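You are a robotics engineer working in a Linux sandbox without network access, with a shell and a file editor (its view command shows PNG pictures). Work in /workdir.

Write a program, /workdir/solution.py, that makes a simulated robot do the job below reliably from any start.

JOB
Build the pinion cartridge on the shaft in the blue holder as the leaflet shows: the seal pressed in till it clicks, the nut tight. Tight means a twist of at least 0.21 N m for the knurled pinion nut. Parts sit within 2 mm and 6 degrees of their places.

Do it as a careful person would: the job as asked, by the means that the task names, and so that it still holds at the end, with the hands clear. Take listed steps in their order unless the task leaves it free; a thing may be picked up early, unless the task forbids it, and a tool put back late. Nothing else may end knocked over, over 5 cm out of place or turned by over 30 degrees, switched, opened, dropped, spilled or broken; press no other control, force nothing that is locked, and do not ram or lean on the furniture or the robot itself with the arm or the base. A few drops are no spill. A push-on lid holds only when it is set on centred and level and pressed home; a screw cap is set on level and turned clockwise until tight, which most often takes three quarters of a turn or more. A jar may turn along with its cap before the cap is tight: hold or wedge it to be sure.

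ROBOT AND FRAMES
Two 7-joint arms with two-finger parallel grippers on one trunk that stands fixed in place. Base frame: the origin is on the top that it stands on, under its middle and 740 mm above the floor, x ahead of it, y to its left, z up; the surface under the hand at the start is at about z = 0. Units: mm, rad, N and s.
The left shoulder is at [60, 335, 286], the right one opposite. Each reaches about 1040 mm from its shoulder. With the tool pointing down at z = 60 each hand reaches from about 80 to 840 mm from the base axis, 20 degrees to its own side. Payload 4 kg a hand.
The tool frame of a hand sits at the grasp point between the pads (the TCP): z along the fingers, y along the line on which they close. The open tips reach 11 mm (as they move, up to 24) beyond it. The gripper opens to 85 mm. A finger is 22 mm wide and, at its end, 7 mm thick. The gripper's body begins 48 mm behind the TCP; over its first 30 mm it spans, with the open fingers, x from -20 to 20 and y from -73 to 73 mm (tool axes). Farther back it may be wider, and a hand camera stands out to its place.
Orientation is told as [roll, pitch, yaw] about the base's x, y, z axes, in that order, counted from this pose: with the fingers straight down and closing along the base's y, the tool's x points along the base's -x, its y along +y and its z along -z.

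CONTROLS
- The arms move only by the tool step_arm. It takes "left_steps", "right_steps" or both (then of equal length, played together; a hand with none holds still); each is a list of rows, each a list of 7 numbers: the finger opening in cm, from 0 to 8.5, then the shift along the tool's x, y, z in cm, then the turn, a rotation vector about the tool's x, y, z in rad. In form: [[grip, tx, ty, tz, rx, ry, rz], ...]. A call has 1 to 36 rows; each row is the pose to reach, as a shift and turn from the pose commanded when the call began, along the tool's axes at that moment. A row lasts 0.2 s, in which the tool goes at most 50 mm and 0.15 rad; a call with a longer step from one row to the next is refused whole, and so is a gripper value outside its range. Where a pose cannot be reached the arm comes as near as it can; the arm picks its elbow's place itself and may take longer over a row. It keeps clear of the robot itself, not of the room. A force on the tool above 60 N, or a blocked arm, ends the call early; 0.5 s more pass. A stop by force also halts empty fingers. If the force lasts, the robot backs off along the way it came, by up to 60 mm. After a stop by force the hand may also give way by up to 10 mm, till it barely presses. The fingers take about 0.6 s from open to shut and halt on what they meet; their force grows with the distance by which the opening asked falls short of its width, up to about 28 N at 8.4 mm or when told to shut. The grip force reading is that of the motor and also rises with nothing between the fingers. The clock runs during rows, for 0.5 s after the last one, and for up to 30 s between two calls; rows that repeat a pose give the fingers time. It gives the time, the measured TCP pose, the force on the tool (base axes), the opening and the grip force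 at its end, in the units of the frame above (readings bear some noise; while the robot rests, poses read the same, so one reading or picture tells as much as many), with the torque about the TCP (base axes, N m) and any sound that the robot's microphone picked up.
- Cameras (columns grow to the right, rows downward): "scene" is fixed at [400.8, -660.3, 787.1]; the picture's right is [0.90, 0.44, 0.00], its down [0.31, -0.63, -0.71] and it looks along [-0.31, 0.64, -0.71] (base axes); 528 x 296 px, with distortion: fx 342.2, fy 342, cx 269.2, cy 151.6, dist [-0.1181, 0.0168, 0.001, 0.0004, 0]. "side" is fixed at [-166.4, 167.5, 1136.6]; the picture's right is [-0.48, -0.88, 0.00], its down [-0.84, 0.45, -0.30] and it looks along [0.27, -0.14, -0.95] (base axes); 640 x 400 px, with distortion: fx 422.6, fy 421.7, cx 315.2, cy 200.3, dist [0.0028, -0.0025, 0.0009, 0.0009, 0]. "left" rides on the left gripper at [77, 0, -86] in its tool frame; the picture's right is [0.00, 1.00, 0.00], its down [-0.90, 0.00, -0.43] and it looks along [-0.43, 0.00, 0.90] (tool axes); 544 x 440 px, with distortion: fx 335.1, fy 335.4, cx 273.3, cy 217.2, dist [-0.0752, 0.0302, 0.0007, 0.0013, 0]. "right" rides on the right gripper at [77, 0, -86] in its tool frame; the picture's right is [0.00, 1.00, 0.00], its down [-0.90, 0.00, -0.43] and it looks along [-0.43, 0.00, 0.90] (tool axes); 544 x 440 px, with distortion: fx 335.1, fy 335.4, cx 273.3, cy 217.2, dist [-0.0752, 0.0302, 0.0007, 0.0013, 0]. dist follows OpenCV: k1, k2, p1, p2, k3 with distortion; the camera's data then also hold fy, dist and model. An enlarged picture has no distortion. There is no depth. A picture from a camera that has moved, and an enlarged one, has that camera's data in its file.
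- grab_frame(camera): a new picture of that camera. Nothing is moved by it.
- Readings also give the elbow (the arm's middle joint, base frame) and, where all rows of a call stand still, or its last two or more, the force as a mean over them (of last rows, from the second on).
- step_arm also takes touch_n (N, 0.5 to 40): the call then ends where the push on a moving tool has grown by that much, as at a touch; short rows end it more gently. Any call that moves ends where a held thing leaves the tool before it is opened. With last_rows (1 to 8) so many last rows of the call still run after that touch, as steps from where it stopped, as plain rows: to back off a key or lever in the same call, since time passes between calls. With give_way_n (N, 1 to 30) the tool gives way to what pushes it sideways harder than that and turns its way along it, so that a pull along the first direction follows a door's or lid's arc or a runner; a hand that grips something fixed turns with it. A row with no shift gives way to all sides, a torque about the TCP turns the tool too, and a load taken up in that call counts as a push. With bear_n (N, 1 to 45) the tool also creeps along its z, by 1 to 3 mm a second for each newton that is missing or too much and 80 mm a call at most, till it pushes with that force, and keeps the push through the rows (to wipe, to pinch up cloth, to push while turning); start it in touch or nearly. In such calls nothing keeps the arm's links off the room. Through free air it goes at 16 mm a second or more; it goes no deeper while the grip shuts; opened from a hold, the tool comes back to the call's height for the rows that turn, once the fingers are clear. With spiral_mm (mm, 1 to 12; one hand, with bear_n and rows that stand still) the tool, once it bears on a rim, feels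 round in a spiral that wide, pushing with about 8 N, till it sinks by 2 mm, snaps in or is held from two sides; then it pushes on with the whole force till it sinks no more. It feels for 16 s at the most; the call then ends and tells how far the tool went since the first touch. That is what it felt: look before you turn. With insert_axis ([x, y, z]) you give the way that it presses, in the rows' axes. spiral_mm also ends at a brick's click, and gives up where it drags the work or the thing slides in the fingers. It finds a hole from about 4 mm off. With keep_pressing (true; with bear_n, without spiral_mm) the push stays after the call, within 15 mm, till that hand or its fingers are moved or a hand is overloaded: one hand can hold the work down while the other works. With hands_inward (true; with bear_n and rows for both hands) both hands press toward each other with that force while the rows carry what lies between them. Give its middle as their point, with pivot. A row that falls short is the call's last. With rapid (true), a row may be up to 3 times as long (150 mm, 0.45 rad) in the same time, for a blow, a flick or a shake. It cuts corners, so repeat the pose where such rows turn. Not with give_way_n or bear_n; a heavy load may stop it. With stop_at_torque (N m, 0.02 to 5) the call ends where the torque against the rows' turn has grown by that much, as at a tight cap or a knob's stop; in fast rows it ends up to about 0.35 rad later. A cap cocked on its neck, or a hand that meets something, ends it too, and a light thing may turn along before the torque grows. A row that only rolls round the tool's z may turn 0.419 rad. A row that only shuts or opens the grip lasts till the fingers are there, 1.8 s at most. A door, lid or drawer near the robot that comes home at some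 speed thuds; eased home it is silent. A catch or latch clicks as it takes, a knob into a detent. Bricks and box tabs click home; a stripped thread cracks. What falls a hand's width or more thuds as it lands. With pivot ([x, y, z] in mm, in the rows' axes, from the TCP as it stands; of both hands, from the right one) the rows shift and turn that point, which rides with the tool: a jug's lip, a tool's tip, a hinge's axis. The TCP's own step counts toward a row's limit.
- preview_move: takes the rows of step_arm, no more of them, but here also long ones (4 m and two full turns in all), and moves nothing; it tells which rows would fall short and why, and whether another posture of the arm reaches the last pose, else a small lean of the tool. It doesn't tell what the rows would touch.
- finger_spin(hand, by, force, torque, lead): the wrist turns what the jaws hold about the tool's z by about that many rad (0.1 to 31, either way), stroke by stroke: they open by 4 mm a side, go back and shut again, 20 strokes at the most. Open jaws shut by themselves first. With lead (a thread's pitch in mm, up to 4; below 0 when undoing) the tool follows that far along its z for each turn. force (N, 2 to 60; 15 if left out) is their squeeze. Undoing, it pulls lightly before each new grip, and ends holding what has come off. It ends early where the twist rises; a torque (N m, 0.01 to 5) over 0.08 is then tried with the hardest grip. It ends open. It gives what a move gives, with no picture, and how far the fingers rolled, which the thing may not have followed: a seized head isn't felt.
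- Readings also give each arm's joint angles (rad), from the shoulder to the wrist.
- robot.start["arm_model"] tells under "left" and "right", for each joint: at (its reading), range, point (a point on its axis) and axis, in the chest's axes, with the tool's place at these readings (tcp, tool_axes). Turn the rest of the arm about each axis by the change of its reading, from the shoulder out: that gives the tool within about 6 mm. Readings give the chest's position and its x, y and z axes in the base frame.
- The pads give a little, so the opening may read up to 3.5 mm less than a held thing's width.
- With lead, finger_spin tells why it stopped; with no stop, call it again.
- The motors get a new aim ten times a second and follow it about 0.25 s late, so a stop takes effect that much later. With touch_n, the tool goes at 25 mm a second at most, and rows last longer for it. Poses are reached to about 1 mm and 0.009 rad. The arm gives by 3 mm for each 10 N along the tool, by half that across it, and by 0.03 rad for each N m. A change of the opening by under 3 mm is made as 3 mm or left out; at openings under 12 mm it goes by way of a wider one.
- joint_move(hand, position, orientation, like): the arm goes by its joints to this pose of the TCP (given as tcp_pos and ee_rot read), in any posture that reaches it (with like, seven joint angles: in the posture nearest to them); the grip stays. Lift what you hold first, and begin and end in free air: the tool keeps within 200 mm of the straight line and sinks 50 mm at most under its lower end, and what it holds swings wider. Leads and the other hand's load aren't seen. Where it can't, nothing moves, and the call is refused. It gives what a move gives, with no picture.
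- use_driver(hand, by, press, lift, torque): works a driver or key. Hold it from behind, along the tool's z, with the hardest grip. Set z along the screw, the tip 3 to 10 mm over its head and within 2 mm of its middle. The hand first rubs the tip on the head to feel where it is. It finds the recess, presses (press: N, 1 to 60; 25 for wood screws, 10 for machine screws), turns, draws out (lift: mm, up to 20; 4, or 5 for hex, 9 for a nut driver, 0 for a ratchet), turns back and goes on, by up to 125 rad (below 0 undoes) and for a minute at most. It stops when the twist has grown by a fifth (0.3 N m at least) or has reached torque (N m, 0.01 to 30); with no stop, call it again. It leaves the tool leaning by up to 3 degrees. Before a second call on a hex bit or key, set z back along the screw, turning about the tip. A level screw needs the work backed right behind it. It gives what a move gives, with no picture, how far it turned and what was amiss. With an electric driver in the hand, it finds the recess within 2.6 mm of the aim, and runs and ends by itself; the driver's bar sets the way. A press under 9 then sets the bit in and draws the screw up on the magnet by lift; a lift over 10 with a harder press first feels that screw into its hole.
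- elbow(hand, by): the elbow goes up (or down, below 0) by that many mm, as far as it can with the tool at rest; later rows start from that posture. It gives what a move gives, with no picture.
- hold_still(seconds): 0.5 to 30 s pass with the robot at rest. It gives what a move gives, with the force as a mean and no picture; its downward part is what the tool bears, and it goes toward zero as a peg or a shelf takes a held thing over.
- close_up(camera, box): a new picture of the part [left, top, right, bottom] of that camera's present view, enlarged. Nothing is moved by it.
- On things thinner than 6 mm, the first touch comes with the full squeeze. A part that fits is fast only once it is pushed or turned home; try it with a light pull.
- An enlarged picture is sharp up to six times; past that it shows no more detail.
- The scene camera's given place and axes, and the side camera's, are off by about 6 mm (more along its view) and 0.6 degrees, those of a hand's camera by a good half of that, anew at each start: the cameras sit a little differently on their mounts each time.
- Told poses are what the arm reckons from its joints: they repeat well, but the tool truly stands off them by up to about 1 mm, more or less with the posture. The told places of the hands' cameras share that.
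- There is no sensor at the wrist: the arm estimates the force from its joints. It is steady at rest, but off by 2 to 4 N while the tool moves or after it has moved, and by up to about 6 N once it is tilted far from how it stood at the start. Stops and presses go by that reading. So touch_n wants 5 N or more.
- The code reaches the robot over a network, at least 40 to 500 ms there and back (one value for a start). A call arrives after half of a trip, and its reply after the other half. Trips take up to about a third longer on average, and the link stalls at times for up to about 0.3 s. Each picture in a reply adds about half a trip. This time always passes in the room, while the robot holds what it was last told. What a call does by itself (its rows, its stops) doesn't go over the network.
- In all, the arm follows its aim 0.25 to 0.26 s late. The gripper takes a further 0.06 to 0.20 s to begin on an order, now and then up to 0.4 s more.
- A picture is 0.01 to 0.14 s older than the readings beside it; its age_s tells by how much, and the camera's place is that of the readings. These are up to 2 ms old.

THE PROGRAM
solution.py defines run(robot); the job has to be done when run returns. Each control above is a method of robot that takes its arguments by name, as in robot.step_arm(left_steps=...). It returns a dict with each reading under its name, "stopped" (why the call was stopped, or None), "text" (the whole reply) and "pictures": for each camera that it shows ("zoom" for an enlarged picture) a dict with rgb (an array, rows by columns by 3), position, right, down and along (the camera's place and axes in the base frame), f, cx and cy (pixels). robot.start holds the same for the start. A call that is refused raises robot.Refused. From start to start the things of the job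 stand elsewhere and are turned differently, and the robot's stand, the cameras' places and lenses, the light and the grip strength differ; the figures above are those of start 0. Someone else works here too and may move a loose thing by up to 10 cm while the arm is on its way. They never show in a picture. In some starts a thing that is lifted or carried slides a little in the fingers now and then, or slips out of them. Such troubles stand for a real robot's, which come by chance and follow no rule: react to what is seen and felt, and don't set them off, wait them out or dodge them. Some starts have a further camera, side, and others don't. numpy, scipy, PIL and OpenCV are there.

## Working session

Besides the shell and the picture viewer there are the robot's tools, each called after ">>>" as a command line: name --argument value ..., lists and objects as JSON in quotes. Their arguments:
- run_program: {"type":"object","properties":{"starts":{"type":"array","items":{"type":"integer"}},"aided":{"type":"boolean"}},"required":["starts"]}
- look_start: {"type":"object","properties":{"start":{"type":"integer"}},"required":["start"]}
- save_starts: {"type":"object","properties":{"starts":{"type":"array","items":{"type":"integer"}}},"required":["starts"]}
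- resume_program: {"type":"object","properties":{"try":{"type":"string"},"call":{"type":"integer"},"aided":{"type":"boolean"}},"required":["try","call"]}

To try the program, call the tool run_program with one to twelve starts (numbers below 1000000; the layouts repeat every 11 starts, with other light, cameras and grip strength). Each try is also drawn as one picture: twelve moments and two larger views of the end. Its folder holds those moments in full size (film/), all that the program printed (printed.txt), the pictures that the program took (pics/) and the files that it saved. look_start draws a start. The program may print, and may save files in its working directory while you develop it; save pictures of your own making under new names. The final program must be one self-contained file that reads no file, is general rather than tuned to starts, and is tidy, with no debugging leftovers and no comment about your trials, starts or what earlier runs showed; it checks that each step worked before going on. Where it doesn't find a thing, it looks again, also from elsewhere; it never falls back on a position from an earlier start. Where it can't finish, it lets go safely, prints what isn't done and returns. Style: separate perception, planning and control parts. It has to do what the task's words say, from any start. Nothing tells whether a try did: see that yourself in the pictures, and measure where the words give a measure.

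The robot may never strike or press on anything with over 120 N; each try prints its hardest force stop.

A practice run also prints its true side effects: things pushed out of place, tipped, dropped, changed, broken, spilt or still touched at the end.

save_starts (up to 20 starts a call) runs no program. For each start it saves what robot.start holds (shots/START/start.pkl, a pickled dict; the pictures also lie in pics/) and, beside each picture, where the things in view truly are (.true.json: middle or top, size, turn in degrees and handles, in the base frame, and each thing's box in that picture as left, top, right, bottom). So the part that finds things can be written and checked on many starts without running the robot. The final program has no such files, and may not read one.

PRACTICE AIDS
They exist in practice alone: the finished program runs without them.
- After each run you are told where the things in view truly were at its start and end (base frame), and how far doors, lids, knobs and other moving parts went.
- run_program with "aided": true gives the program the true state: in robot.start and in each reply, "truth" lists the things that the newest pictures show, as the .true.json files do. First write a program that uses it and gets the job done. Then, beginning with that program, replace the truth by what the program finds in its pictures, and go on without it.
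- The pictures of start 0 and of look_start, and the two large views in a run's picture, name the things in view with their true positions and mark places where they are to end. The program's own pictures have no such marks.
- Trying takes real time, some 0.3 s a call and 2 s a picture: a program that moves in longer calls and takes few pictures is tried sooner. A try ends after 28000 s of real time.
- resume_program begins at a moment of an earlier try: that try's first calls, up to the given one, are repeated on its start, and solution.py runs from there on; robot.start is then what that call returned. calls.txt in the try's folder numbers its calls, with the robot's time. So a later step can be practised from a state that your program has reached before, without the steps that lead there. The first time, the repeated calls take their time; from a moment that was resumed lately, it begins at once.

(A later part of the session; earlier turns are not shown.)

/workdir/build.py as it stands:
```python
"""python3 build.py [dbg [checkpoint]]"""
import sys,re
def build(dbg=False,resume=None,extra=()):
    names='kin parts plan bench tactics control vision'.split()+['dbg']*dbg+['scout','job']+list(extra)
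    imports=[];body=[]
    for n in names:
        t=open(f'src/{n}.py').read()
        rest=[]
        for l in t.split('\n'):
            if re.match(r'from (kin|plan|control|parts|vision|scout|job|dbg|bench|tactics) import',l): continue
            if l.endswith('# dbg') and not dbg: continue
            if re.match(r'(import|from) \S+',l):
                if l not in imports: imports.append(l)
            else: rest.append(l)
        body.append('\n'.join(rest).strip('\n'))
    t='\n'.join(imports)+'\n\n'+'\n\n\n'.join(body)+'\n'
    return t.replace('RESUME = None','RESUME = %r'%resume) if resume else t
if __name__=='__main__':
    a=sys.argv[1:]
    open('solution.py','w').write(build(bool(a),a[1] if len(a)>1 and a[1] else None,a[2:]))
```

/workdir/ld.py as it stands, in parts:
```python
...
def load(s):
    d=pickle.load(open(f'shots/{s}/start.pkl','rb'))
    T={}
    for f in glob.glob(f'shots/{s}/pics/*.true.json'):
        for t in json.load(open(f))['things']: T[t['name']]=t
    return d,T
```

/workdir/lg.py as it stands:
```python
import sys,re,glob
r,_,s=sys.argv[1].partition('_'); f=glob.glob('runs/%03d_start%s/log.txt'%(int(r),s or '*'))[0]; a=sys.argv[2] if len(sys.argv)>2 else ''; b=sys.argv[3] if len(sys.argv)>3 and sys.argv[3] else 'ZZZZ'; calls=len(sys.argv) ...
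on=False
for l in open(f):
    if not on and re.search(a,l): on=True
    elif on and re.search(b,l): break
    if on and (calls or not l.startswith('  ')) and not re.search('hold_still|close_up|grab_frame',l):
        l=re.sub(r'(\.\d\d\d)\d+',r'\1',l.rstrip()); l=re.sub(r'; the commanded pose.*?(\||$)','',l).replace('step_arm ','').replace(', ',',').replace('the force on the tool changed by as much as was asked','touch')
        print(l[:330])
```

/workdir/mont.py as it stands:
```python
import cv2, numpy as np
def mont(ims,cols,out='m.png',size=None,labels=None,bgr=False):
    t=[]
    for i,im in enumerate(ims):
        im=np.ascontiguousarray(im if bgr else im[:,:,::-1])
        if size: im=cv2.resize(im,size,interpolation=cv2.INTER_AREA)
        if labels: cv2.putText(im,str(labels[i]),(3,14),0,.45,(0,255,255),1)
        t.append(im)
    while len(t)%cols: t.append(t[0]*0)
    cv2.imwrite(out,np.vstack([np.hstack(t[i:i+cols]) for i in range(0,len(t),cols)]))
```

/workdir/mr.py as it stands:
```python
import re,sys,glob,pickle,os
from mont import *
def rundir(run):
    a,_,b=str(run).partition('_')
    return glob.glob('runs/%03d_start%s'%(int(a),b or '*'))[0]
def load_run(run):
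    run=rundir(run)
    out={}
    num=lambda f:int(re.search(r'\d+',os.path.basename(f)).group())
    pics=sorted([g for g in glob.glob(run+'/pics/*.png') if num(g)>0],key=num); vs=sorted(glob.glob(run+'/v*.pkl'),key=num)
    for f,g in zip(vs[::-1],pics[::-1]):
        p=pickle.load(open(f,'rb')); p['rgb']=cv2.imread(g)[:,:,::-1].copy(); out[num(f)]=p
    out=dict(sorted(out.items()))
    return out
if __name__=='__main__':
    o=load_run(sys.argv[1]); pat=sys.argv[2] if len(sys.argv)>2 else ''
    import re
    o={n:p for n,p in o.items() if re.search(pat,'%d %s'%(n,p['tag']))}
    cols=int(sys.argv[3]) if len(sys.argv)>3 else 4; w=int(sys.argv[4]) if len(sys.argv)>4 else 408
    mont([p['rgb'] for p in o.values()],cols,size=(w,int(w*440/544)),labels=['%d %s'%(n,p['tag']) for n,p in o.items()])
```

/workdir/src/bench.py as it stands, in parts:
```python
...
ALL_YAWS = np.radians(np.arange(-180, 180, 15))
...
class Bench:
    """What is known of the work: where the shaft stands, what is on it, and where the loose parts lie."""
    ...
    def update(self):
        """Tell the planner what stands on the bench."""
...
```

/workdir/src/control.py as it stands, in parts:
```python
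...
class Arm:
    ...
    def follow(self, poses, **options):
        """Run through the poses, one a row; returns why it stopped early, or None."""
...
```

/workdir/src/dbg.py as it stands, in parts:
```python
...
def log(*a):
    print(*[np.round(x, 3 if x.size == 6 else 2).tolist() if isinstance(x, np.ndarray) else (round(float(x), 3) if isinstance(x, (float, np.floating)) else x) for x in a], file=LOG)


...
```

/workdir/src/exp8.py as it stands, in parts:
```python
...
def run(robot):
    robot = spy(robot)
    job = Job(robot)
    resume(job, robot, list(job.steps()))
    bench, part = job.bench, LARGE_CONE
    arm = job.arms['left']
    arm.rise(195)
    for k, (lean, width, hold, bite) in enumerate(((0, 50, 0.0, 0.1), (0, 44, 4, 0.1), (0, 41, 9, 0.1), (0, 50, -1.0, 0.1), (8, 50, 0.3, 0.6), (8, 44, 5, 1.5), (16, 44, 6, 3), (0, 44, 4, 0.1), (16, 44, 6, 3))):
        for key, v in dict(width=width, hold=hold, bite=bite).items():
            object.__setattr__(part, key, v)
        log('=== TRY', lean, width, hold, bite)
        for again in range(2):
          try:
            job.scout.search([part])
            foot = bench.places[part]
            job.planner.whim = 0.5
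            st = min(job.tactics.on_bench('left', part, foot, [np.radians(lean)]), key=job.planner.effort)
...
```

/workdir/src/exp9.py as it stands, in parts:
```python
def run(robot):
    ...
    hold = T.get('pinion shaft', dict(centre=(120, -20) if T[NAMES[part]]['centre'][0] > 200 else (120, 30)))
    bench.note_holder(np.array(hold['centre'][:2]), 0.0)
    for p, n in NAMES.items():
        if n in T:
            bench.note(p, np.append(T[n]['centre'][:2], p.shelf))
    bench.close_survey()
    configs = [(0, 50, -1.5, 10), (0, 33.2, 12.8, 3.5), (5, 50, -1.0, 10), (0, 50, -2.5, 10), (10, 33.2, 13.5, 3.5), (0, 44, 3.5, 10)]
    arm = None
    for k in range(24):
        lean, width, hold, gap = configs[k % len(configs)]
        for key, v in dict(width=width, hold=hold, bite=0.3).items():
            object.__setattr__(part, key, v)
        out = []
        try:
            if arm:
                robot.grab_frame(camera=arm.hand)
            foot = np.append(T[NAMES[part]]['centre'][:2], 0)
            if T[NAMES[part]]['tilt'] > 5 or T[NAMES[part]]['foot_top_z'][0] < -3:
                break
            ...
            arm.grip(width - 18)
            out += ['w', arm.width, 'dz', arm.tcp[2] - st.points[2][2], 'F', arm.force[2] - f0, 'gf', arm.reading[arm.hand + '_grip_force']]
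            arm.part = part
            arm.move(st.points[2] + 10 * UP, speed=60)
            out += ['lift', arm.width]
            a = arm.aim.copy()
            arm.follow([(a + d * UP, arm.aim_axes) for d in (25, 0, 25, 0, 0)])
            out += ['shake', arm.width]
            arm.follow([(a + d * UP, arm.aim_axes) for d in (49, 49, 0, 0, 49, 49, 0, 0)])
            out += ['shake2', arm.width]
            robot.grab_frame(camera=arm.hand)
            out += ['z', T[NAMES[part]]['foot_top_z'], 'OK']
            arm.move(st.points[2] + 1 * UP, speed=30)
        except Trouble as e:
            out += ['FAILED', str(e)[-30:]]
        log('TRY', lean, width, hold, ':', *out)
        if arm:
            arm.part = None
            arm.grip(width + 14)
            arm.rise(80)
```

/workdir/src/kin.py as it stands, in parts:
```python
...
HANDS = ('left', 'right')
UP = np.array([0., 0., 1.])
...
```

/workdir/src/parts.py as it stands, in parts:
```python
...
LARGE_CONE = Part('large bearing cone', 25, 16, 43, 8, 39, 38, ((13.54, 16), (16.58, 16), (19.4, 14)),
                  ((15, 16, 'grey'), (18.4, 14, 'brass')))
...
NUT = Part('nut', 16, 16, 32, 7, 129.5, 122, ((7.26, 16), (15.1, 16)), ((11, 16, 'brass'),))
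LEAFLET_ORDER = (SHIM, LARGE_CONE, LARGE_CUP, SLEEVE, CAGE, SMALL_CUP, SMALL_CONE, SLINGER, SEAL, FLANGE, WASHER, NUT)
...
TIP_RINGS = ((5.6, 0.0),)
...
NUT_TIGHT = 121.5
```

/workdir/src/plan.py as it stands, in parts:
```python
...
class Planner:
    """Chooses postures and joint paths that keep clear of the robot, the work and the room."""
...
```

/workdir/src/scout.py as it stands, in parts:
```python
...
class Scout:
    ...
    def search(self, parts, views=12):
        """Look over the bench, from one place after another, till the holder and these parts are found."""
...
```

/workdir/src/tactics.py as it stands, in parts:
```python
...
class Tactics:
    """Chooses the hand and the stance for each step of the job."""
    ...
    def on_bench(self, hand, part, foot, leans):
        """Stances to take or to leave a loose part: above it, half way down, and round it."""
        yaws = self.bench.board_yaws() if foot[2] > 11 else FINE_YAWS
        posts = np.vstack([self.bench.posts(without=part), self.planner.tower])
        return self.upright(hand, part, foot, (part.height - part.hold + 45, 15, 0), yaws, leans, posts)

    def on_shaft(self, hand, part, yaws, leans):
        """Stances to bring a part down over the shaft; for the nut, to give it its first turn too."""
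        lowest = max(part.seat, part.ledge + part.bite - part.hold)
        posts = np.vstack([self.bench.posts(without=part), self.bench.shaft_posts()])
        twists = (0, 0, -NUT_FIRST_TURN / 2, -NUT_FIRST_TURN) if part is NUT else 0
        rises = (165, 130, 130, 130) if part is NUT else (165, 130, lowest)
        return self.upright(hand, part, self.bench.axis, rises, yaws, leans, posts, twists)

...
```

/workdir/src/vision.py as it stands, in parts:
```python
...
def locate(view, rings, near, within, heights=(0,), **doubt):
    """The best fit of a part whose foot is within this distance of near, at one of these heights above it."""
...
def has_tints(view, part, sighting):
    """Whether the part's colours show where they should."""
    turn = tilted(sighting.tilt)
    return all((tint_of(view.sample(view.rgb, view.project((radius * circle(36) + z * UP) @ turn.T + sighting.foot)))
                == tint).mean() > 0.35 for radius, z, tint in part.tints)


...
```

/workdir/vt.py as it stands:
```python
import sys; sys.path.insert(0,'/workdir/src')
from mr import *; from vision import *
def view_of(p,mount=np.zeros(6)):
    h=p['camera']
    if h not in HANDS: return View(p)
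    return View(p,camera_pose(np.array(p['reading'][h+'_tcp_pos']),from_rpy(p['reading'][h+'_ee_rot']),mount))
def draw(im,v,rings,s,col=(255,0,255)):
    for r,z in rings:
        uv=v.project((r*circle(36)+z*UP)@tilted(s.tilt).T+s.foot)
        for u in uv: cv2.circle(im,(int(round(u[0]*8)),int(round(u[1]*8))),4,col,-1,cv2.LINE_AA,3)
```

```bash
cd /workdir && for s in 112 116; do python3 lg.py 32_$s | grep TRY | sort -k2,4 -s; done
```

```text
TRY 0 33.2 12.8 : dz 0.552 w 15.6 dz 4.152 F 9.5 gf 1.2 lift 15.2 shake 15.2 shake2 15.2 z [0.0,16.0] OK
TRY 0 33.2 12.8 : dz 0.252 w 15.9 dz 3.852 F 8.3 gf 1.2 lift 15.6 shake 15.6 shake2 15.6 z [0.0,16.0] OK
TRY 0 33.2 12.8 : dz 0.252 w 15.2 dz 4.152 F 7.7 gf 0.4 lift 15.2 shake 15.2 shake2 15.2 z [0.0,16.0] OK
TRY 0 33.2 12.8 : dz 0.652 w 15.2 dz 4.052 F 9.1 gf 0.4 lift 15.2 shake 15.2 shake2 15.2 z [0.0,16.0] OK
TRY 0 44 3.5 : dz -0.1 w 43.6 dz 0.1 F -0.3 gf 30.7 lift 42.0 shake 42.0 shake2 42.0 z [8.0,24.0] OK
TRY 0 44 3.5 : dz -0.7 w 43.6 dz -0.5 F 0.8 gf 30.8 lift 43.6 shake 43.6 shake2 43.6 z [11.0,27.0] OK
TRY 0 44 3.5 : dz -0.2 w 43.2 dz 0.6 F 3.6 gf 30.8 lift 42.4 shake 42.4 shake2 42.4 z [8.0,24.0] OK
TRY 0 44 3.5 : dz -0.4 w 42.8 dz 0.6 F 2.6 gf 30.9 lift 42.8 shake 42.8 shake2 42.8 z [9.0,25.0] OK
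TRY 0 50 -1.5 : dz 0.3 w 49.6 dz 1.6 F 6.4 gf 30.7 lift 49.6 shake 49.6 shake2 49.6 z [8.0,24.0] OK
TRY 0 50 -1.5 : dz -0.3 w 49.2 dz 1.6 F 1.8 gf 30.3 lift 49.2 shake 49.2 shake2 49.2 z [8.0,24.0] OK
TRY 0 50 -1.5 : dz -0.4 w 50.0 dz 1.6 F 1.9 gf 30.5 lift 50.0 shake 50.0 shake2 50.0 z [9.0,25.0] OK
TRY 0 50 -1.5 : dz 0.0 w 49.6 dz 1.6 F 2.9 gf 30.4 lift 49.6 shake 49.6 FAILED one slipped out of the fingers
TRY 0 50 -2.5 : dz 0.6 w 48.8 dz 2.6 F 3.6 gf 30.9 lift 48.8 shake 48.8 shake2 48.8 z [7.0,23.0] OK
TRY 0 50 -2.5 : dz 0.5 w 49.2 dz 2.7 F 4.1 gf 30.5 lift 49.2 shake 49.2 shake2 49.2 z [7.0,23.0] OK
TRY 0 50 -2.5 : dz 0.5 w 50.0 dz 2.7 F 5.2 gf 31.1 lift 50.0 shake 50.0 shake2 50.0 z [8.0,24.0] OK
TRY 0 50 -2.5 : dz 0.4 w 49.6 dz 2.7 F 7.4 gf 30.7 lift 49.6 shake 49.6 shake2 49.6 z [7.0,24.0] OK
TRY 10 33.2 13.5 : dz 0.095 w 15.6 dz 3.395 F 6.3 gf 0.0 lift 15.6 shake 15.6 shake2 15.6 z [0.0,16.0] OK
TRY 10 33.2 13.5 : dz 0.095 w 15.9 dz 3.395 F 5.9 gf 0.6 lift 15.6 shake 15.6 shake2 15.6 z [0.0,16.0] OK
TRY 10 33.2 13.5 : dz 0.295 w 14.8 dz 2.795 F 6.9 gf 0.0 lift 15.2 shake 15.2 shake2 15.2 z [0.0,16.0] OK
TRY 10 33.2 13.5 : dz 0.095 w 15.2 dz 3.495 F 5.1 gf 0.0 lift 14.8 shake 14.8 shake2 14.8 z [0.0,16.0] OK
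TRY 5 50 -1.0 : dz 0.221 w 49.6 dz 1.621 F 1.3 gf 31.2 lift 49.6 shake 46.8 shake2 46.8 z [4.0,24.0] OK
TRY 5 50 -1.0 : dz 0.121 w 50.0 dz 1.221 F 1.9 gf 30.7 lift 50.0 shake 50.0 shake2 50.0 z [8.0,25.0] OK
TRY 5 50 -1.0 : dz -0.279 w 49.6 dz 1.321 F 1.9 gf 30.4 lift 49.6 shake 49.6 shake2 49.6 z [8.0,25.0] OK
TRY 5 50 -1.0 : dz -0.179 w 49.2 dz 1.621 F 2.1 gf 30.9 lift 49.2 FAILED one slipped out of the fingers
TRY 0 33.2 12.8 : dz 0.252 w 14.8 dz 3.952 F 8.8 gf 0.0 lift 14.8 shake 14.8 shake2 14.8 z [0.0,16.0] OK
TRY 0 33.2 12.8 : dz 0.352 w 15.2 dz 3.952 F 6.6 gf 0.1 lift 15.2 shake 15.2 shake2 15.2 z [0.0,16.0] OK
TRY 0 33.2 12.8 : dz 0.052 w 15.9 dz 4.052 F 7.8 gf 0.1 lift 15.9 shake 15.9 shake2 15.9 z [0.0,16.0] OK
TRY 0 33.2 12.8 : dz 0.052 w 15.5 dz 3.852 F 7.1 gf 0.8 lift 15.2 shake 15.2 shake2 15.2 z [0.0,16.0] OK
TRY 0 44 3.5 : dz 0.0 w 43.3 dz 0.2 F 1.1 gf 28.3 lift 42.5 shake 42.5 shake2 42.5 z [9.0,25.0] OK
TRY 0 44 3.5 : dz 0.0 w 43.7 dz 0.1 F 1.2 gf 27.4 lift 43.7 shake 43.7 shake2 43.7 z [10.0,26.0] OK
TRY 0 44 3.5 : dz 0.0 w 43.7 dz 0.1 F 0.6 gf 28.2 lift 43.7 shake 43.7 shake2 43.7 z [10.0,26.0] OK
TRY 0 44 3.5 : dz 0.5 w 42.9 dz 0.5 F 0.9 gf 28.0 lift 42.9 shake 42.9 shake2 42.9 z [10.0,26.0] OK
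TRY 0 50 -1.5 : dz -0.6 w 50.0 dz 1.1 F 4.0 gf 28.2 lift 50.0 shake 50.0 shake2 50.0 z [8.0,24.0] OK
TRY 0 50 -1.5 : dz -0.1 w 50.0 dz 1.4 F 1.7 gf 27.7 lift 50.0 shake 50.0 shake2 50.0 z [9.0,25.0] OK
TRY 0 50 -1.5 : dz -0.4 w 50.0 dz 1.4 F 3.1 gf 27.9 lift 50.0 shake 50.0 shake2 50.0 z [9.0,25.0] OK
TRY 0 50 -1.5 : dz -0.1 w 50.0 dz 1.5 F 2.7 gf 27.7 lift 50.0 shake 50.0 shake2 50.0 z [9.0,25.0] OK
TRY 0 50 -2.5 : dz 0.1 w 50.0 dz 2.3 F 4.8 gf 28.1 lift 50.0 shake 50.0 shake2 50.0 z [8.0,24.0] OK
TRY 0 50 -2.5 : dz 0.1 w 48.8 dz 2.5 F 5.9 gf 27.9 lift 48.8 shake 48.8 shake2 48.8 z [8.0,24.0] OK
TRY 0 50 -2.5 : dz 0.3 w 50.0 dz 2.3 F 3.3 gf 27.8 lift 50.0 shake 50.0 shake2 50.0 z [7.0,24.0] OK
TRY 0 50 -2.5 : dz 0.4 w 49.6 dz 2.6 F 3.5 gf 27.1 lift 49.6 shake 49.6 shake2 49.6 z [8.0,24.0] OK
TRY 10 33.2 13.5 : dz -0.205 w 15.2 dz 3.395 F 5.3 gf 0.2 lift 15.2 shake 15.2 shake2 15.2 z [0.0,16.0] OK
TRY 10 33.2 13.5 : dz 0.095 w 15.9 dz 3.295 F 5.2 gf 0.9 lift 15.5 shake 15.5 shake2 15.5 z [0.0,16.0] OK
TRY 10 33.2 13.5 : dz 0.095 w 15.2 dz 3.195 F 5.5 gf 0.9 lift 15.2 shake 15.2 shake2 15.2 z [0.0,16.0] OK
TRY 10 33.2 13.5 : dz 0.095 w 15.2 dz 3.095 F 4.7 gf 0.9 lift 14.8 shake 14.8 shake2 14.8 z [0.0,16.0] OK
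TRY 5 50 -1.0 : dz -0.579 w 49.6 dz 1.321 F 1.9 gf 27.9 lift 49.6 shake 49.6 shake2 49.6 z [9.0,25.0] OK
TRY 5 50 -1.0 : dz 0.321 w 49.2 dz 1.121 F 2.5 gf 28.2 lift 49.2 shake 49.2 shake2 42.9 z [4.0,21.0] OK
TRY 5 50 -1.0 : dz 0.321 w 50.0 dz 1.121 F 2.6 gf 27.3 lift 50.0 shake 50.0 shake2 50.0 z [9.0,25.0] OK
TRY 5 50 -1.0 : dz -0.579 w 49.6 dz 1.221 F 4.1 gf 28.4 lift 49.6 FAILED one slipped out of the fingers
```

```bash
cd /workdir && cat > t18.py <<'E'
from vt import *
import sys
by={p.name:p for p in LEAFLET_ORDER}
NAMES = dict(zip(LEAFLET_ORDER, ['brass depth shim', 'large bearing cone', 'large bearing cup', 'black spacer sleeve', 'red bearing cage', 'small bearing cup', 'small bearing cone', 'black oil slinger', 'green oil seal', 'splined drive flange', 'pinion washer', 'knurled pinion nut']))
data=[]
for run in sys.argv[1:]:
    d=rundir(run); cks=sorted(glob.glob(d+'/ck_*.pk'),key=lambda f:int(re.search(r'ck_(\d+)',f).group(1)))
    if not cks: continue
    ck=pickle.load(open(cks[-1],'rb'))
    for n,p in load_run(run).items():
        if p['tag'].startswith('inspect') and p['camera'] in ck['mounts']:
            part=by[p['tag'][8:]]
            T={t['name']:t for t in p['truth'] or []}
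            data.append((run,n,part.name,p,ck['mounts'][p['camera']],ck['tip'],{q.name:(T[NAMES[q]]['centre'],T[NAMES[q]]['foot_top_z'],T[NAMES[q]]['tilt']) for q in LEAFLET_ORDER if NAMES[q] in T}))
pickle.dump(data,open('/tmp/insp.pk','wb')); print(len(data))
for r in data: print(r[0],r[1],r[2],r[6].get(r[2],[0,None])[1],end='; ')
E
python3 t18.py 27 28_111 28_112 28_113 28_114 28_115 28_116; python3 mr.py 28_115 inspect 5 320
```

```text
73
27 69 brass shim [38.0, 39.0]; 27 102 large bearing cone [39.0, 55.0]; 27 126 large bearing cup [42.0, 55.0]; 27 156 spacer sleeve [55.0, 77.0]; 27 183 bearing cage [44.0, 103.0]; 27 253 small bearing cup [78.0, 90.0]; 27 280 small bearing cone [77.0, 93.0]; 27 317 oil slinger [93.0, 94.0]; 27 348 oil seal [97.0, 109.0]; 27 386 drive flange [94.0, 119.0]; 27 411 washer [119.0, 122.0]; 27 440 nut [129.0, 145.0]; 27 498 nut [121.0, 137.0]; 27 512 nut [121.0, 137.0]; 27 527 nut [121.0, 137.0]; 27 542 nut [121.0, 137.0]; 27 557 nut [121.0, 137.0]; 27 572 nut [121.0, 137.0]; 27 587 nut [121.0, 137.0]; 27 602 nut [121.0, 137.0]; 28_111 191 brass shim [38.0, 39.0]; 28_112 67 brass shim [38.0, 39.0]; 28_113 70 brass shim [38.0, 39.0]; 28_113 108 large bearing cone [39.0, 55.0]; 28_113 139 large bearing cup [42.0, 55.0]; 28_113 166 spacer sleeve [55.0, 77.0]; 28_113 196 bearing cage [44.0, 103.0]; 28_113 248 small bearing cup [78.0, 90.0]; 28_113 276 small bearing cone [77.0, 93.0]; 28_113 307 oil slinger [93.0, 94.0]; 28_113 335 oil seal [97.0, 109.0]; 28_113 367 drive flange [94.0, 119.0]; 28_113 393 washer [119.0, 122.0]; 28_113 418 nut [129.0, 145.0]; 28_113 446 nut [121.0, 137.0]; 28_114 67 brass shim [38.0, 39.0]; 28_114 98 large bearing cone [39.0, 55.0]; 28_114 123 large bearing cup [42.0, 55.0]; 28_114 150 spacer sleeve [55.0, 77.0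]; 28_114 177 bearing cage [44.0, 103.0]; 28_114 205 small bearing cup [78.0, 90.0]; 28_114 233 small bearing cone [77.0, 93.0]; 28_114 264 oil slinger [93.0, 94.0]; 28_114 314 oil seal [97.0, 109.0]; 28_114 349 drive flange [94.0, 119.0]; 28_114 375 washer [119.0, 122.0]; 28_114 403 nut [129.0, 145.0]; 28_114 443 nut [121.0, 137.0]; 28_115 61 brass shim [38.0, 39.0]; 28_115 85 large bearing cone [39.0, 55.0]; 28_115 112 large bearing cup [42.0, 55.0]; 28_115 139 spacer sleeve [55.0, 77.0]; 28_115 166 bearing cage [44.0, 103.0]; 28_115 194 small bearing cup [78.0, 90.0]; 28_115 205 small bearing cup [78.0, 90.0]; 28_115 260 small bearing cone [77.0, 93.0]; 28_115 286 oil slinger [93.0, 94.0]; 28_115 311 oil seal [97.0, 109.0]; 28_115 345 drive flange [94.0, 119.0]; 28_115 370 washer [119.0, 122.0]; 28_115 396 nut [129.0, 145.0]; 28_115 425 nut [121.0, 137.0]; 28_116 66 brass shim [38.0, 39.0]; 28_116 153 large bearing cone [0.0, 16.0]; 28_116 183 large bearing cup [38.0, 51.0]; 28_116 213 spacer sleeve [39.0, 61.0]; 28_116 218 spacer sleeve [39.0, 61.0]; 28_116 222 spacer sleeve [39.0, 61.0]; 28_116 226 spacer sleeve [39.0, 61.0]; 28_116 230 spacer sleeve [39.0, 61.0]; 28_116 234 spacer sleeve [39.0, 61.0]; 28_116 238 spacer sleeve [39.0, 61.0]; 28_116 242 spacer sleeve [39.0, 61.0]; 
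```

View /workdir/m.png

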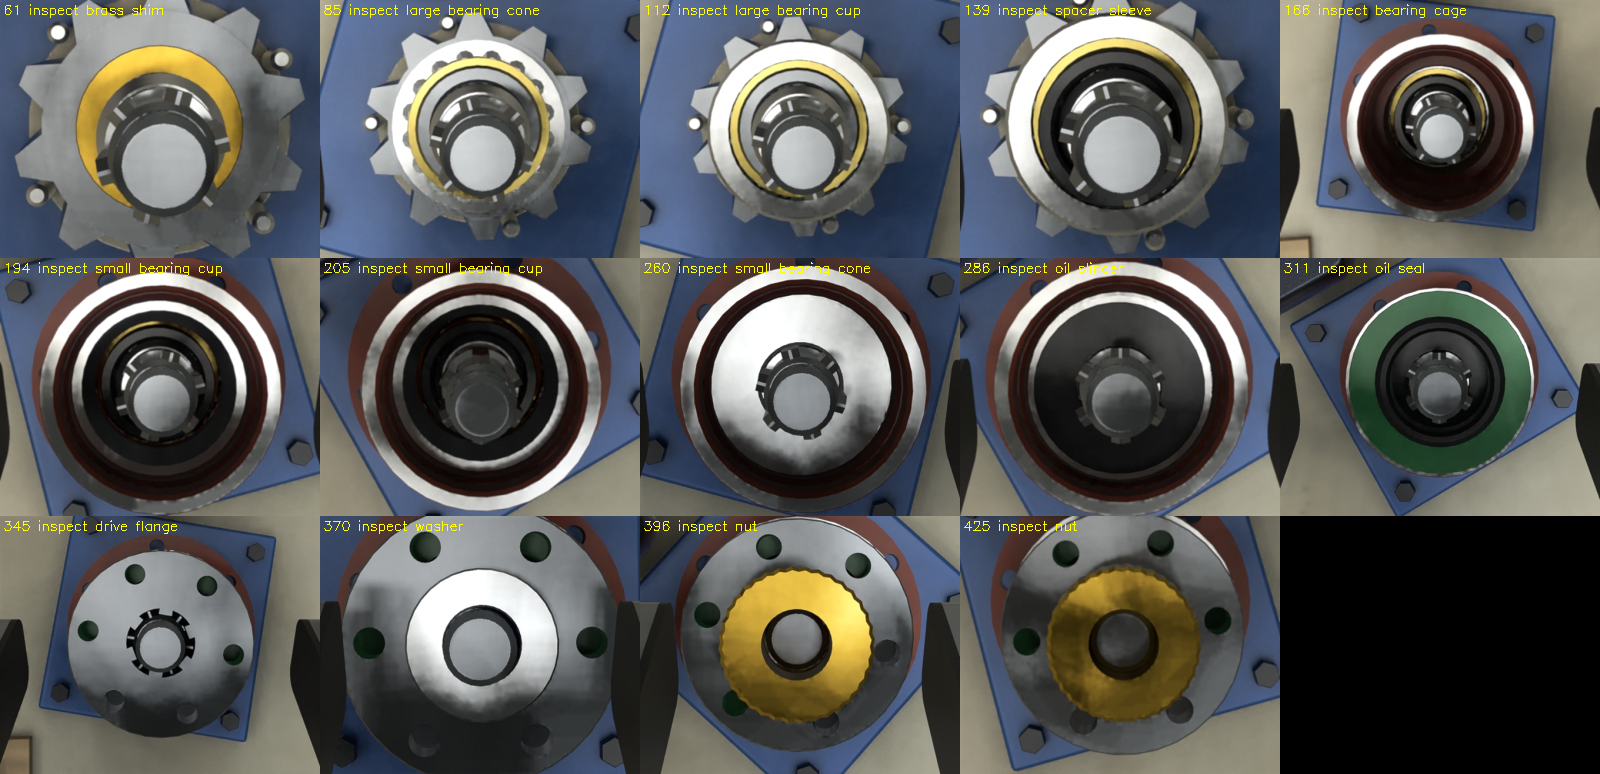

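```bash
cd /workdir && cat > t19.py <<'E'
from vt import *
by={p.name:p for p in LEAFLET_ORDER}
data=pickle.load(open('/tmp/insp.pk','rb'))
from collections import defaultdict
res=defaultdict(list)
def hyp(v,part,axis,seat):
    a=locate(v,part.rings,axis+seat*UP,1.5,rise=2.0,sway=0.002)
    ups=[locate(v,part.rings,axis+(seat+h)*UP,1.5,rise=3,sway=0.02) for h in (6,12,18,24,30)]
    ups=[u for u in ups if u.foot[2]>seat+3.5]
    u=max(ups,key=lambda s:s.match-0.15*np.hypot(*(s.foot-axis)[:2]),default=a)
    f=lambda s:'%.2f/%.2f d%.1f z%+.1f %s'%(s.match,s.ring_match.min(),np.hypot(*(s.foot-axis)[:2]),s.foot[2]-seat,'T' if has_tints(v,part,s) else '-')
    return f(a)+' up '+f(u)
for run,n,name,p,mount,tip,T in data:
    if run=='28_116' and n>213 or run=='27' and n>500: continue
    v=view_of(p,mount); part=by[name]
    t=locate(v,TIP_RINGS,tip,4,rise=0.3)
    if t.match>0.55: tip=np.append(t.foot[:2],132)
    axis=tip*[1,1,0]
    seat=NUT_TIGHT if part is NUT and T[name][1][0]<125 else part.seat
    ok=abs(T[name][1][0]-seat)<2
    res[name].append(('POS ' if ok else 'bad ')+hyp(v,part,axis,seat))
    k=LEAFLET_ORDER.index(part)
    if k<11 and ok:
        q=LEAFLET_ORDER[k+1]
        res[q.name].append('neg '+hyp(v,q,axis,q.seat))
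for k,r in res.items():
    print(k)
    for l in sorted(r): print('   ',l)
E
python3 t19.py
```

```text
brass shim
    POS 0.54/0.31 d0.5 z-0.4 T up 0.41/0.36 d0.6 z+8.7 T
    POS 0.54/0.33 d0.5 z+0.4 T up 0.43/0.19 d0.5 z+29.3 -
    POS 0.54/0.36 d0.2 z+0.4 T up 0.47/0.28 d0.6 z+28.3 T
    POS 0.56/0.29 d0.7 z-0.6 T up 0.37/0.33 d0.5 z+10.2 T
    POS 0.56/0.38 d0.3 z+1.4 T up 0.47/0.32 d0.4 z+29.7 T
    POS 0.58/0.27 d0.7 z+0.4 T up 0.41/0.05 d0.5 z+30.3 T
    POS 0.62/0.35 d0.6 z+0.6 T up 0.46/0.19 d0.5 z+29.2 T
large bearing cone
    POS 0.68/0.54 d0.2 z+0.5 T up 0.65/0.58 d0.2 z+4.3 T
    POS 0.68/0.54 d0.3 z+0.9 T up 0.53/0.48 d0.2 z+9.1 T
    POS 0.70/0.50 d0.3 z+0.4 T up 0.46/0.33 d0.3 z+11.6 T
    POS 0.70/0.59 d0.5 z+0.6 T up 0.56/0.50 d0.7 z+6.8 T
    bad 0.32/0.21 d0.5 z-0.9 - up 0.33/0.21 d0.4 z+10.7 -
    neg 0.33/0.15 d1.3 z+1.2 - up 0.34/0.18 d1.4 z+4.6 -
    neg 0.35/0.20 d0.9 z+0.2 - up 0.39/0.26 d1.2 z+5.0 -
    neg 0.37/0.29 d1.3 z+1.2 - up 0.38/0.21 d1.3 z+3.8 -
    neg 0.38/0.22 d1.1 z+0.4 - up 0.42/0.06 d1.2 z+13.0 -
    neg 0.39/0.29 d1.2 z-0.6 - up 0.23/0.07 d0.4 z+30.9 -
    neg 0.41/0.23 d1.2 z+2.1 - up 0.37/0.18 d1.3 z+4.2 -
    neg 0.41/0.25 d0.9 z+0.5 - up 0.40/0.18 d1.1 z+3.7 -
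large bearing cup
    POS 0.87/0.83 d0.2 z+0.2 T up 0.65/0.50 d0.5 z+3.7 T
    POS 0.89/0.85 d0.6 z+1.0 T up 0.65/0.55 d0.3 z+4.0 T
    POS 0.91/0.88 d0.6 z+0.9 T up 0.63/0.51 d0.6 z+3.8 T
    POS 0.93/0.88 d0.4 z-0.5 T up 0.45/0.37 d0.8 z+8.3 T
    bad 0.92/0.85 d0.4 z-4.1 T up 0.47/0.35 d1.2 z+3.6 T
    neg 0.38/0.27 d1.0 z-0.8 T up 0.35/0.29 d0.7 z+4.5 T
    neg 0.40/0.39 d1.2 z-0.7 T up 0.32/0.31 d1.0 z+5.5 T
    neg 0.43/0.34 d0.9 z-2.0 T up 0.37/0.25 d1.6 z+9.8 T
    neg 0.49/0.40 d0.5 z-0.5 T up 0.40/0.36 d0.6 z+5.0 T
spacer sleeve
    POS 0.75/0.69 d0.5 z+1.3 T up 0.53/0.53 d0.1 z+19.1 T
    POS 0.79/0.72 d0.3 z+0.2 T up 0.57/0.43 d1.4 z+17.5 T
    POS 0.81/0.72 d0.4 z+0.9 T up 0.48/0.43 d0.8 z+18.3 T
    POS 0.83/0.73 d0.5 z-1.1 T up 0.55/0.51 d0.5 z+13.5 T
    bad 0.53/0.40 d0.3 z-0.8 T up 0.74/0.73 d2.1 z+13.2 T
    neg 0.54/0.50 d1.6 z+0.7 T up 0.50/0.34 d0.8 z+5.5 T
    neg 0.54/0.52 d1.1 z+1.0 T up 0.53/0.42 d0.3 z+5.4 T
    neg 0.57/0.49 d1.6 z+0.2 T up 0.48/0.38 d0.1 z+19.1 T
    neg 0.61/0.59 d1.2 z+0.2 T up 0.50/0.39 d0.1 z+5.3 T
bearing cage
    POS 0.93/0.88 d0.3 z-0.4 T up 0.53/0.14 d1.3 z+17.5 T
    POS 0.96/0.92 d0.5 z+0.1 T up 0.55/0.15 d2.0 z+17.6 T
    POS 0.99/0.98 d0.5 z+0.8 T up 0.51/0.46 d1.2 z+4.2 T
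    POS 0.99/0.99 d0.4 z+0.9 T up 0.40/0.32 d1.2 z+10.4 T
    neg 0.05/0.03 d1.3 z+0.6 - up 0.05/0.01 d0.9 z+13.3 -
    neg 0.07/0.04 d1.6 z+1.8 - up 0.06/0.05 d0.8 z+5.6 -
    neg 0.09/0.03 d1.6 z-0.7 - up 0.07/0.01 d0.9 z+12.1 -
    neg 0.11/0.08 d1.7 z-0.4 - up 0.07/0.01 d0.6 z+13.4 -
small bearing cup
    POS 0.69/0.39 d0.2 z+0.5 T up 0.78/0.59 d1.2 z+17.9 T
    POS 0.79/0.59 d0.7 z+0.4 T up 0.50/0.50 d0.4 z+6.1 T
    POS 0.97/0.97 d0.4 z+0.5 T up 0.94/0.90 d0.8 z+18.9 T
    POS 1.00/1.00 d0.2 z+1.1 T up 0.92/0.83 d1.8 z+18.3 T
    POS 1.00/1.00 d1.2 z+0.8 T up 0.55/0.45 d0.6 z+8.1 T
    neg 0.32/0.27 d1.6 z+0.7 T up 0.54/0.31 d1.5 z+30.1 -
    neg 0.36/0.30 d1.2 z-0.6 T up 0.52/0.26 d1.3 z+24.7 -
    neg 0.38/0.29 d1.4 z-0.3 T up 0.56/0.43 d1.0 z+30.2 -
    neg 0.45/0.38 d1.5 z+0.5 T up 0.51/0.41 d1.3 z+24.6 -
small bearing cone
    POS 0.68/0.67 d0.1 z+0.4 T up 0.62/0.57 d0.4 z+4.6 T
    POS 0.78/0.76 d0.2 z+1.2 T up 0.55/0.46 d0.4 z+11.9 T
    POS 0.83/0.65 d0.4 z+1.1 T up 0.59/0.49 d0.1 z+6.0 T
    POS 0.84/0.68 d0.3 z+1.4 T up 0.62/0.50 d0.6 z+11.3 T
    neg 0.54/0.10 d1.0 z+0.8 T up 0.54/0.53 d0.9 z+13.0 T
    neg 0.59/0.20 d0.2 z+0.1 T up 0.77/0.56 d1.6 z+31.7 T
    neg 0.68/0.36 d0.4 z+0.9 T up 0.62/0.56 d0.4 z+11.3 T
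    neg 0.68/0.38 d0.3 z+0.5 T up 0.69/0.57 d0.2 z+23.7 T
    neg 0.70/0.40 d1.3 z+0.6 T up 0.65/0.63 d0.1 z+18.4 T
oil slinger
    POS 0.73/0.47 d0.2 z-0.2 T up 0.57/0.46 d0.6 z+4.5 T
    POS 0.75/0.51 d0.2 z-0.8 T up 0.48/0.32 d0.4 z+5.0 T
    POS 0.76/0.52 d0.2 z+0.5 T up 0.60/0.51 d0.3 z+5.4 T
    POS 0.80/0.59 d0.2 z+1.1 T up 0.61/0.48 d0.0 z+5.8 T
    neg 0.33/0.28 d1.4 z+0.3 T up 0.63/0.58 d1.0 z+10.5 T
    neg 0.34/0.24 d0.9 z+4.0 T up 0.62/0.61 d0.6 z+10.8 T
    neg 0.35/0.28 d1.2 z+1.0 T up 0.74/0.49 d1.5 z+11.7 T
    neg 0.38/0.06 d0.9 z+0.5 T up 0.88/0.77 d0.9 z+12.3 T
oil seal
    POS 0.97/0.97 d1.0 z-1.2 T up 0.49/0.37 d0.6 z+3.7 T
    POS 0.98/0.98 d0.7 z-0.8 T up 0.62/0.28 d0.2 z+4.0 T
    POS 0.99/0.98 d0.3 z-0.2 T up 0.68/0.37 d1.3 z+4.0 T
    POS 0.99/0.99 d0.7 z-0.6 T up 0.59/0.21 d0.6 z+4.2 T
    neg 0.50/0.35 d0.7 z-0.3 - up 0.65/0.32 d1.9 z+6.3 -
    neg 0.55/0.44 d1.3 z+1.1 - up 0.70/0.48 d0.9 z+3.9 -
    neg 0.55/0.50 d1.4 z+1.0 - up 0.70/0.58 d1.2 z+4.0 -
    neg 0.56/0.41 d1.3 z-0.2 - up 0.70/0.55 d1.2 z+4.9 -
drive flange
    POS 0.73/0.59 d0.2 z+0.1 T up 0.19/0.17 d1.2 z+29.8 T
    POS 0.76/0.63 d0.2 z-0.9 T up 0.23/0.17 d1.4 z+12.8 T
    POS 0.81/0.65 d0.2 z-0.2 T up 0.33/0.26 d1.4 z+4.3 T
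    POS 0.83/0.69 d0.1 z+0.3 T up 0.24/0.22 d1.6 z+16.5 T
    neg 0.40/0.38 d1.7 z+0.5 T up 0.37/0.21 d0.9 z+28.4 T
    neg 0.43/0.38 d0.9 z+0.5 T up 0.38/0.26 d0.5 z+5.7 T
    neg 0.43/0.42 d0.4 z+1.6 T up 0.39/0.32 d0.9 z+5.2 T
    neg 0.61/0.28 d2.2 z+0.8 T up 0.40/0.13 d1.1 z+30.2 -
washer
    POS 0.89/0.85 d0.4 z+0.0 T up 0.77/0.72 d0.5 z+3.6 T
    POS 0.90/0.81 d0.6 z+0.1 T up 0.43/0.37 d1.1 z+11.3 T
    POS 0.92/0.84 d0.2 z-0.0 T up 0.31/0.29 d0.4 z+22.7 T
    POS 0.97/0.94 d0.4 z-0.4 T up 0.35/0.29 d0.7 z+18.4 T
    neg 0.34/0.01 d0.8 z-0.3 T up 0.32/0.02 d0.9 z+7.2 T
    neg 0.34/0.03 d0.6 z-0.5 T up 0.26/0.08 d0.2 z+17.5 T
    neg 0.36/0.03 d0.7 z-2.0 T up 0.37/0.03 d0.8 z+7.3 T
    neg 0.39/0.05 d0.8 z-1.8 T up 0.34/0.07 d1.3 z+12.5 T
nut
    POS 0.88/0.78 d0.2 z-1.2 T up 0.70/0.50 d1.0 z+5.1 T
    POS 0.91/0.83 d0.0 z+0.3 T up 0.72/0.50 d1.5 z+6.9 T
    POS 0.94/0.88 d0.1 z-0.6 T up 0.73/0.54 d0.4 z+3.8 T
    POS 0.97/0.93 d0.1 z-0.2 T up 0.33/0.32 d1.4 z+16.4 T
    POS 0.98/0.96 d0.1 z+0.2 T up 0.76/0.55 d0.6 z+5.6 T
    POS 0.98/0.97 d0.0 z-0.1 T up 0.74/0.52 d0.6 z+6.0 T
    POS 0.99/0.99 d0.0 z+0.2 T up 0.85/0.82 d0.8 z+4.8 T
    POS 0.99/0.99 d0.1 z-0.4 T up 0.73/0.47 d0.5 z+5.7 T
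    neg 0.25/0.21 d1.4 z+0.5 - up 0.32/0.29 d1.1 z+15.9 -
    neg 0.26/0.26 d1.3 z+0.7 - up 0.28/0.17 d1.4 z+15.4 -
    neg 0.29/0.27 d1.8 z-0.3 - up 0.32/0.31 d1.2 z+13.4 -
    neg 0.33/0.28 d1.4 z+0.3 - up 0.36/0.26 d1.0 z+7.0 -
```

```bash
cd /workdir && python3 lg.py 28_111 'DONE find' 'DONE fit the brass' | grep -v truth | cut -c1-130 | awk 'NR<34 || NR>75' | head -70;  python3 lg.py 28_111 'DONE fit the brass' | head -20
```

```text
===== DONE find the holder and the parts ck 1 call 26 t 31.5 cpu 11
calib [179.94,-428.17,132.08] 0.994
calib [180.71,-428.6,131.17] 0.986
calib [179.0,-428.93,132.01] 0.994
calib [179.6,-428.52,131.48] 0.994
calib [179.59,-428.4,131.47] 0.989
calib [180.21,-428.48,132.0] 0.993
calibrated left 6 [0.561,-2.305,0.185,-0.004,0.002,-0.001] [180.35,-430.24,132.0] 6
pick left 0.255 0.524 1.456 [1.25,0.66,0.0,1.93,-0.8,0.77,2.29]
loose [33.49,-110.58,14.31] 0.986 [0.990,0.980]
loose [33.59,-110.52,14.68] 0.974 [0.980,0.970]
mount 1.047 0.784 [1.25,0.96,-0.0,0.85,-0.45,1.01,1.02]
held [0.24,0.06,0.02] [0.19,-0.34] 0.975 tip [180.19,-430.06,132.04] 0.991
miss [-0.49,-0.62,-0.0] 0.0
held [0.35,0.17,0.02] [0.2,-0.34] 0.973 tip [180.29,-430.25,132.03] 0.991
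miss [0.41,0.09,-0.0] 0.0
down 69.942 wanted 45.5 [0.0,1.3,-0.1]
held [0.57,0.69,-1.15] [0.02,0.46] 0.882 tip [180.4,-430.25,132.02] 0.991
miss [-0.71,-0.32,-0.0] 0.0
held [0.68,0.7,-0.59] [0.03,0.4] 0.888 tip [180.3,-430.51,132.04] 0.99
miss [0.19,0.4,-0.0] 0.0
held [0.68,0.7,-0.5] [0.07,0.4] 0.882 tip [180.3,-430.54,132.03] 0.99
miss [0.19,0.17,-0.0] 0.0
down 69.823 wanted 45.5 [1.6,1.7,-0.3]
down 69.823 wanted 45.5 [-0.1,0.5,1.0]
held [1.03,0.91,-1.16] [-0.18,0.45] 0.757 tip [180.21,-429.98,132.03] 0.991
miss [0.09,-0.08,-0.0] 0.0
down 69.67 wanted 45.5 [0.0,0.7,2.3]
down 69.57 wanted 45.5 [0.2,1.9,1.1]
down 69.57 wanted 45.5 [-0.4,1.5,1.2]
held [0.86,1.13,-1.6] [-0.48,0.62] 0.682 tip [180.25,-429.65,132.04] 0.991
miss [0.2,0.17,-0.0] 0.0
held [1.01,1.37,-0.93] [-0.39,0.64] 0.695 tip [180.32,-429.66,132.04] 0.991
loose [35.11,-110.83,14.17] 0.98 [0.990,0.980]
loose [34.7,-110.92,14.71] 0.973 [0.980,0.970]
mount 1.309 0.977 [1.3,0.88,-0.0,1.01,-0.35,0.81,0.71]
held [-0.08,-0.55,-0.02] [0.25,-0.44] 0.979 tip [180.23,-429.51,132.03] 0.991
miss [-0.34,0.17,-0.0] 0.0
down 73.204 wanted 45.5 [1.4,1.1,1.1]
held [0.37,-0.22,-0.2] [0.6,-0.21] 0.988 tip [180.39,-429.69,132.04] 0.991
miss [-0.52,0.58,-0.0] 0.0
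held [0.07,-0.41,0.56] [0.69,-0.18] 0.988 tip [180.41,-429.78,132.06] 0.991
miss [-0.1,-0.12,-0.0] 0.0
down 46.381 wanted 45.5 [0.2,1.0,2.7]
held [0.08,-0.48,-0.25] [-0.05,-0.17] 0.523 tip [180.42,-429.6,131.99] 0.436
inspect brass shim [0.24,0.1,2.33] [-0.14,0.06] 0.559 [0.360,0.759] tip [180.68,-429.62,132.0] 25.75 0.399
===== DONE fit the brass shim ck 2 call 192 t 337.6 cpu 16
195 joint_move REFUSED it found no way there; nothing moved
take failed joint_move was refused: it found no way there; nothing moved
TROUBLE fit the large bearing cone no arm can get there
196 joint_move REFUSED it found no way there; nothing moved
take failed joint_move was refused: it found no way there; nothing moved
TROUBLE fit the large bearing cone no arm can get there
197 joint_move REFUSED it found no way there; nothing moved
take failed joint_move was refused: it found no way there; nothing moved
TROUBLE fit the large bearing cone no arm can get there
198 joint_move REFUSED it found no way there; nothing moved
take failed joint_move was refused: it found no way there; nothing moved
TROUBLE fit the large bearing cone no arm can get there
199 joint_move REFUSED it found no way there; nothing moved
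take failed joint_move was refused: it found no way there; nothing moved
TROUBLE fit the large bearing cone no arm can get there
200 joint_move REFUSED it found no way there; nothing moved
take failed joint_move was refused: it found no way there; nothing moved
TROUBLE fit the large bearing cone no arm can get there
201 joint_move REFUSED it found no way there; nothing moved
```

```bash
cd /workdir && cat > t20.py <<'E'
import sys,pickle,time; sys.path.insert(0,'src')
from tactics import *
by={p.name:p for p in LEAFLET_ORDER}
def load(path):
    ck=pickle.load(open(path,'rb'))
    pl=Planner(ck['start']); b=Bench(pl); t=Tactics(pl,b)
    b.tip, b.phase, b.holder_yaw = ck['tip'], ck['phase'], ck['hy']
    b.places, b.first_places, b.last_places = ({by[n]: f for n, f in ck[k].items()} for k in ('places', 'first', 'last'))
    b.fitted = [by[n] for n in ck['fitted']]
    pl.room, pl.strip, pl.floor = ck['room'], ck['strip'], 0
    b.update()
    return pl,b,t,ck
if __name__=='__main__':
    pl,b,t,ck=load('runs/028_start111/ck_2.pk')
    print({p.name:f.round() for p,f in b.places.items()}, pl.room, pl.strip, ck['mounts'].keys())
    part=LARGE_CONE; foot=b.places[part]
    for h in HANDS:
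        for l in (-20,-12,-8,-4,0,4,8,12,20,30,40):
            s=t.on_bench(h,part,foot,np.radians([l])); 
            part2=part; object.__setattr__(part,'ledge',63)
            s2=t.on_shaft(h,part,ALL_YAWS,np.radians([l]))
            print(h,l,len(s),s and (round(s[0].cost,1),round(np.degrees(s[0].yaw))),len(s2),s2 and round(s2[0].cost,1))
E
python3 t20.py; python3 lg.py 28_111 'DONE fit the brass' '' c | head -30 | cut -c1-200
```

```text
{'large bearing cup': array([ 235., -185.,    0.]), 'oil slinger': array([  52., -171.,   15.]), 'spacer sleeve': array([235., -92.,   0.]), 'washer': array([  66., -227.,   15.]), 'bearing cage': array([ 253., -283.,   -0.]), 'large bearing cone': array([ 148., -349.,    0.]), 'small bearing cone': array([ 127., -670.,    0.]), 'small bearing cup': array([ 214., -521.,   -0.]), 'oil seal': array([  60., -519.,   -0.]), 'drive flange': array([ 269., -607.,    0.]), 'nut': array([   7., -652.,    0.])} [[-147.82958844 -850.55058334]
 [ 638.85452712  450.        ]] [-63.20440725 338.51277418] dict_keys(['left'])
left -20 16 (np.float64(7.4), -130) 47 6.1
left -12 0 [] 0 []
left -8 0 [] 0 []
left -4 0 [] 0 []
left 0 0 [] 0 []
left 4 0 [] 0 []
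left 8 0 [] 0 []
left 12 0 [] 0 []
left 20 0 [] 47 1.7
left 30 18 (np.float64(1.7), 50) 66 0.4
left 40 0 [] 63 1.4
right -20 0 [] 97 7.1
right -12 0 [] 18 8.0
right -8 0 [] 0 []
right -4 0 [] 0 []
right 0 0 [] 0 []
right 4 0 [] 0 []
right 8 0 [] 0 []
right 12 0 [] 19 5.5
right 20 0 [] 94 2.9
right 30 0 [] 145 0.9
right 40 0 [] 157 1.9
===== DONE fit the brass shim ck 2 call 192 t 337.6 cpu 16
   193 left  t 339.8 [182.2,-420.3,195.8] [0.0,0.524,1.309] F [0.8,0.0,-0.5] w 56.7 0.1
   194 joint_move left  t 341.6 [312.4,-446.5,256.7] [-0.283,0.646,1.164] F [-0.5,1.0,-0.3] w 56.7 0.1
195 joint_move REFUSED it found no way there; nothing moved
take failed joint_move was refused: it found no way there; nothing moved
TROUBLE fit the large bearing cone no arm can get there
196 joint_move REFUSED it found no way there; nothing moved
take failed joint_move was refused: it found no way there; nothing moved
TROUBLE fit the large bearing cone no arm can get there
197 joint_move REFUSED it found no way there; nothing moved
take failed joint_move was refused: it found no way there; nothing moved
TROUBLE fit the large bearing cone no arm can get there
198 joint_move REFUSED it found no way there; nothing moved
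take failed joint_move was refused: it found no way there; nothing moved
TROUBLE fit the large bearing cone no arm can get there
199 joint_move REFUSED it found no way there; nothing moved
take failed joint_move was refused: it found no way there; nothing moved
TROUBLE fit the large bearing cone no arm can get there
200 joint_move REFUSED it found no way there; nothing moved
take failed joint_move was refused: it found no way there; nothing moved
TROUBLE fit the large bearing cone no arm can get there
201 joint_move REFUSED it found no way there; nothing moved
take failed joint_move was refused: it found no way there; nothing moved
TROUBLE fit the large bearing cone no arm can get there
202 joint_move REFUSED it found no way there; nothing moved
take failed joint_move was refused: it found no way there; nothing moved
TROUBLE fit the large bearing cone no arm can get there
   203 left  t 350.5 [312.1,-446.3,265.3] [-0.283,0.645,1.162] F [0.7,2.1,0.3] w 56.7 0.1
```

```bash
cd /workdir && python3 - <<'E'
import re
t=open('src/exp9.py').read()
t=re.sub(r"configs = .*", "configs = [(12, 43.3, 4.5, 1.5), (20, 43, 5.5, 2.5), (-20, 43, 5, 1.5), (28, 43, 6, 2.5), (8, 43.3, 4, 1), (20, 42, 7, 4)]", t)
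t=t.replace("lean, width, hold, gap = configs[k % len(configs)]","lean, width, hold, bite = configs[k % len(configs)]\n        gap = 12").replace("bite=0.3","bite=bite").replace("range(24)","range(30)")
t=t.replace("            arm.follow([(a + d * UP, arm.aim_axes) for d in (49, 49, 0, 0, 49, 49, 0, 0)])\n            out += ['shake2', arm.width]\n","")
t=t.replace("log('TRY', lean, width, hold, ':', *out)","log('TRY', lean, width, hold, ':', *[o for o in out if o not in ('dz','gf')])")
open('src/exp9.py','w').write(t)
E
python3 build.py dbg '' exp9
```

```text
(no output)
```

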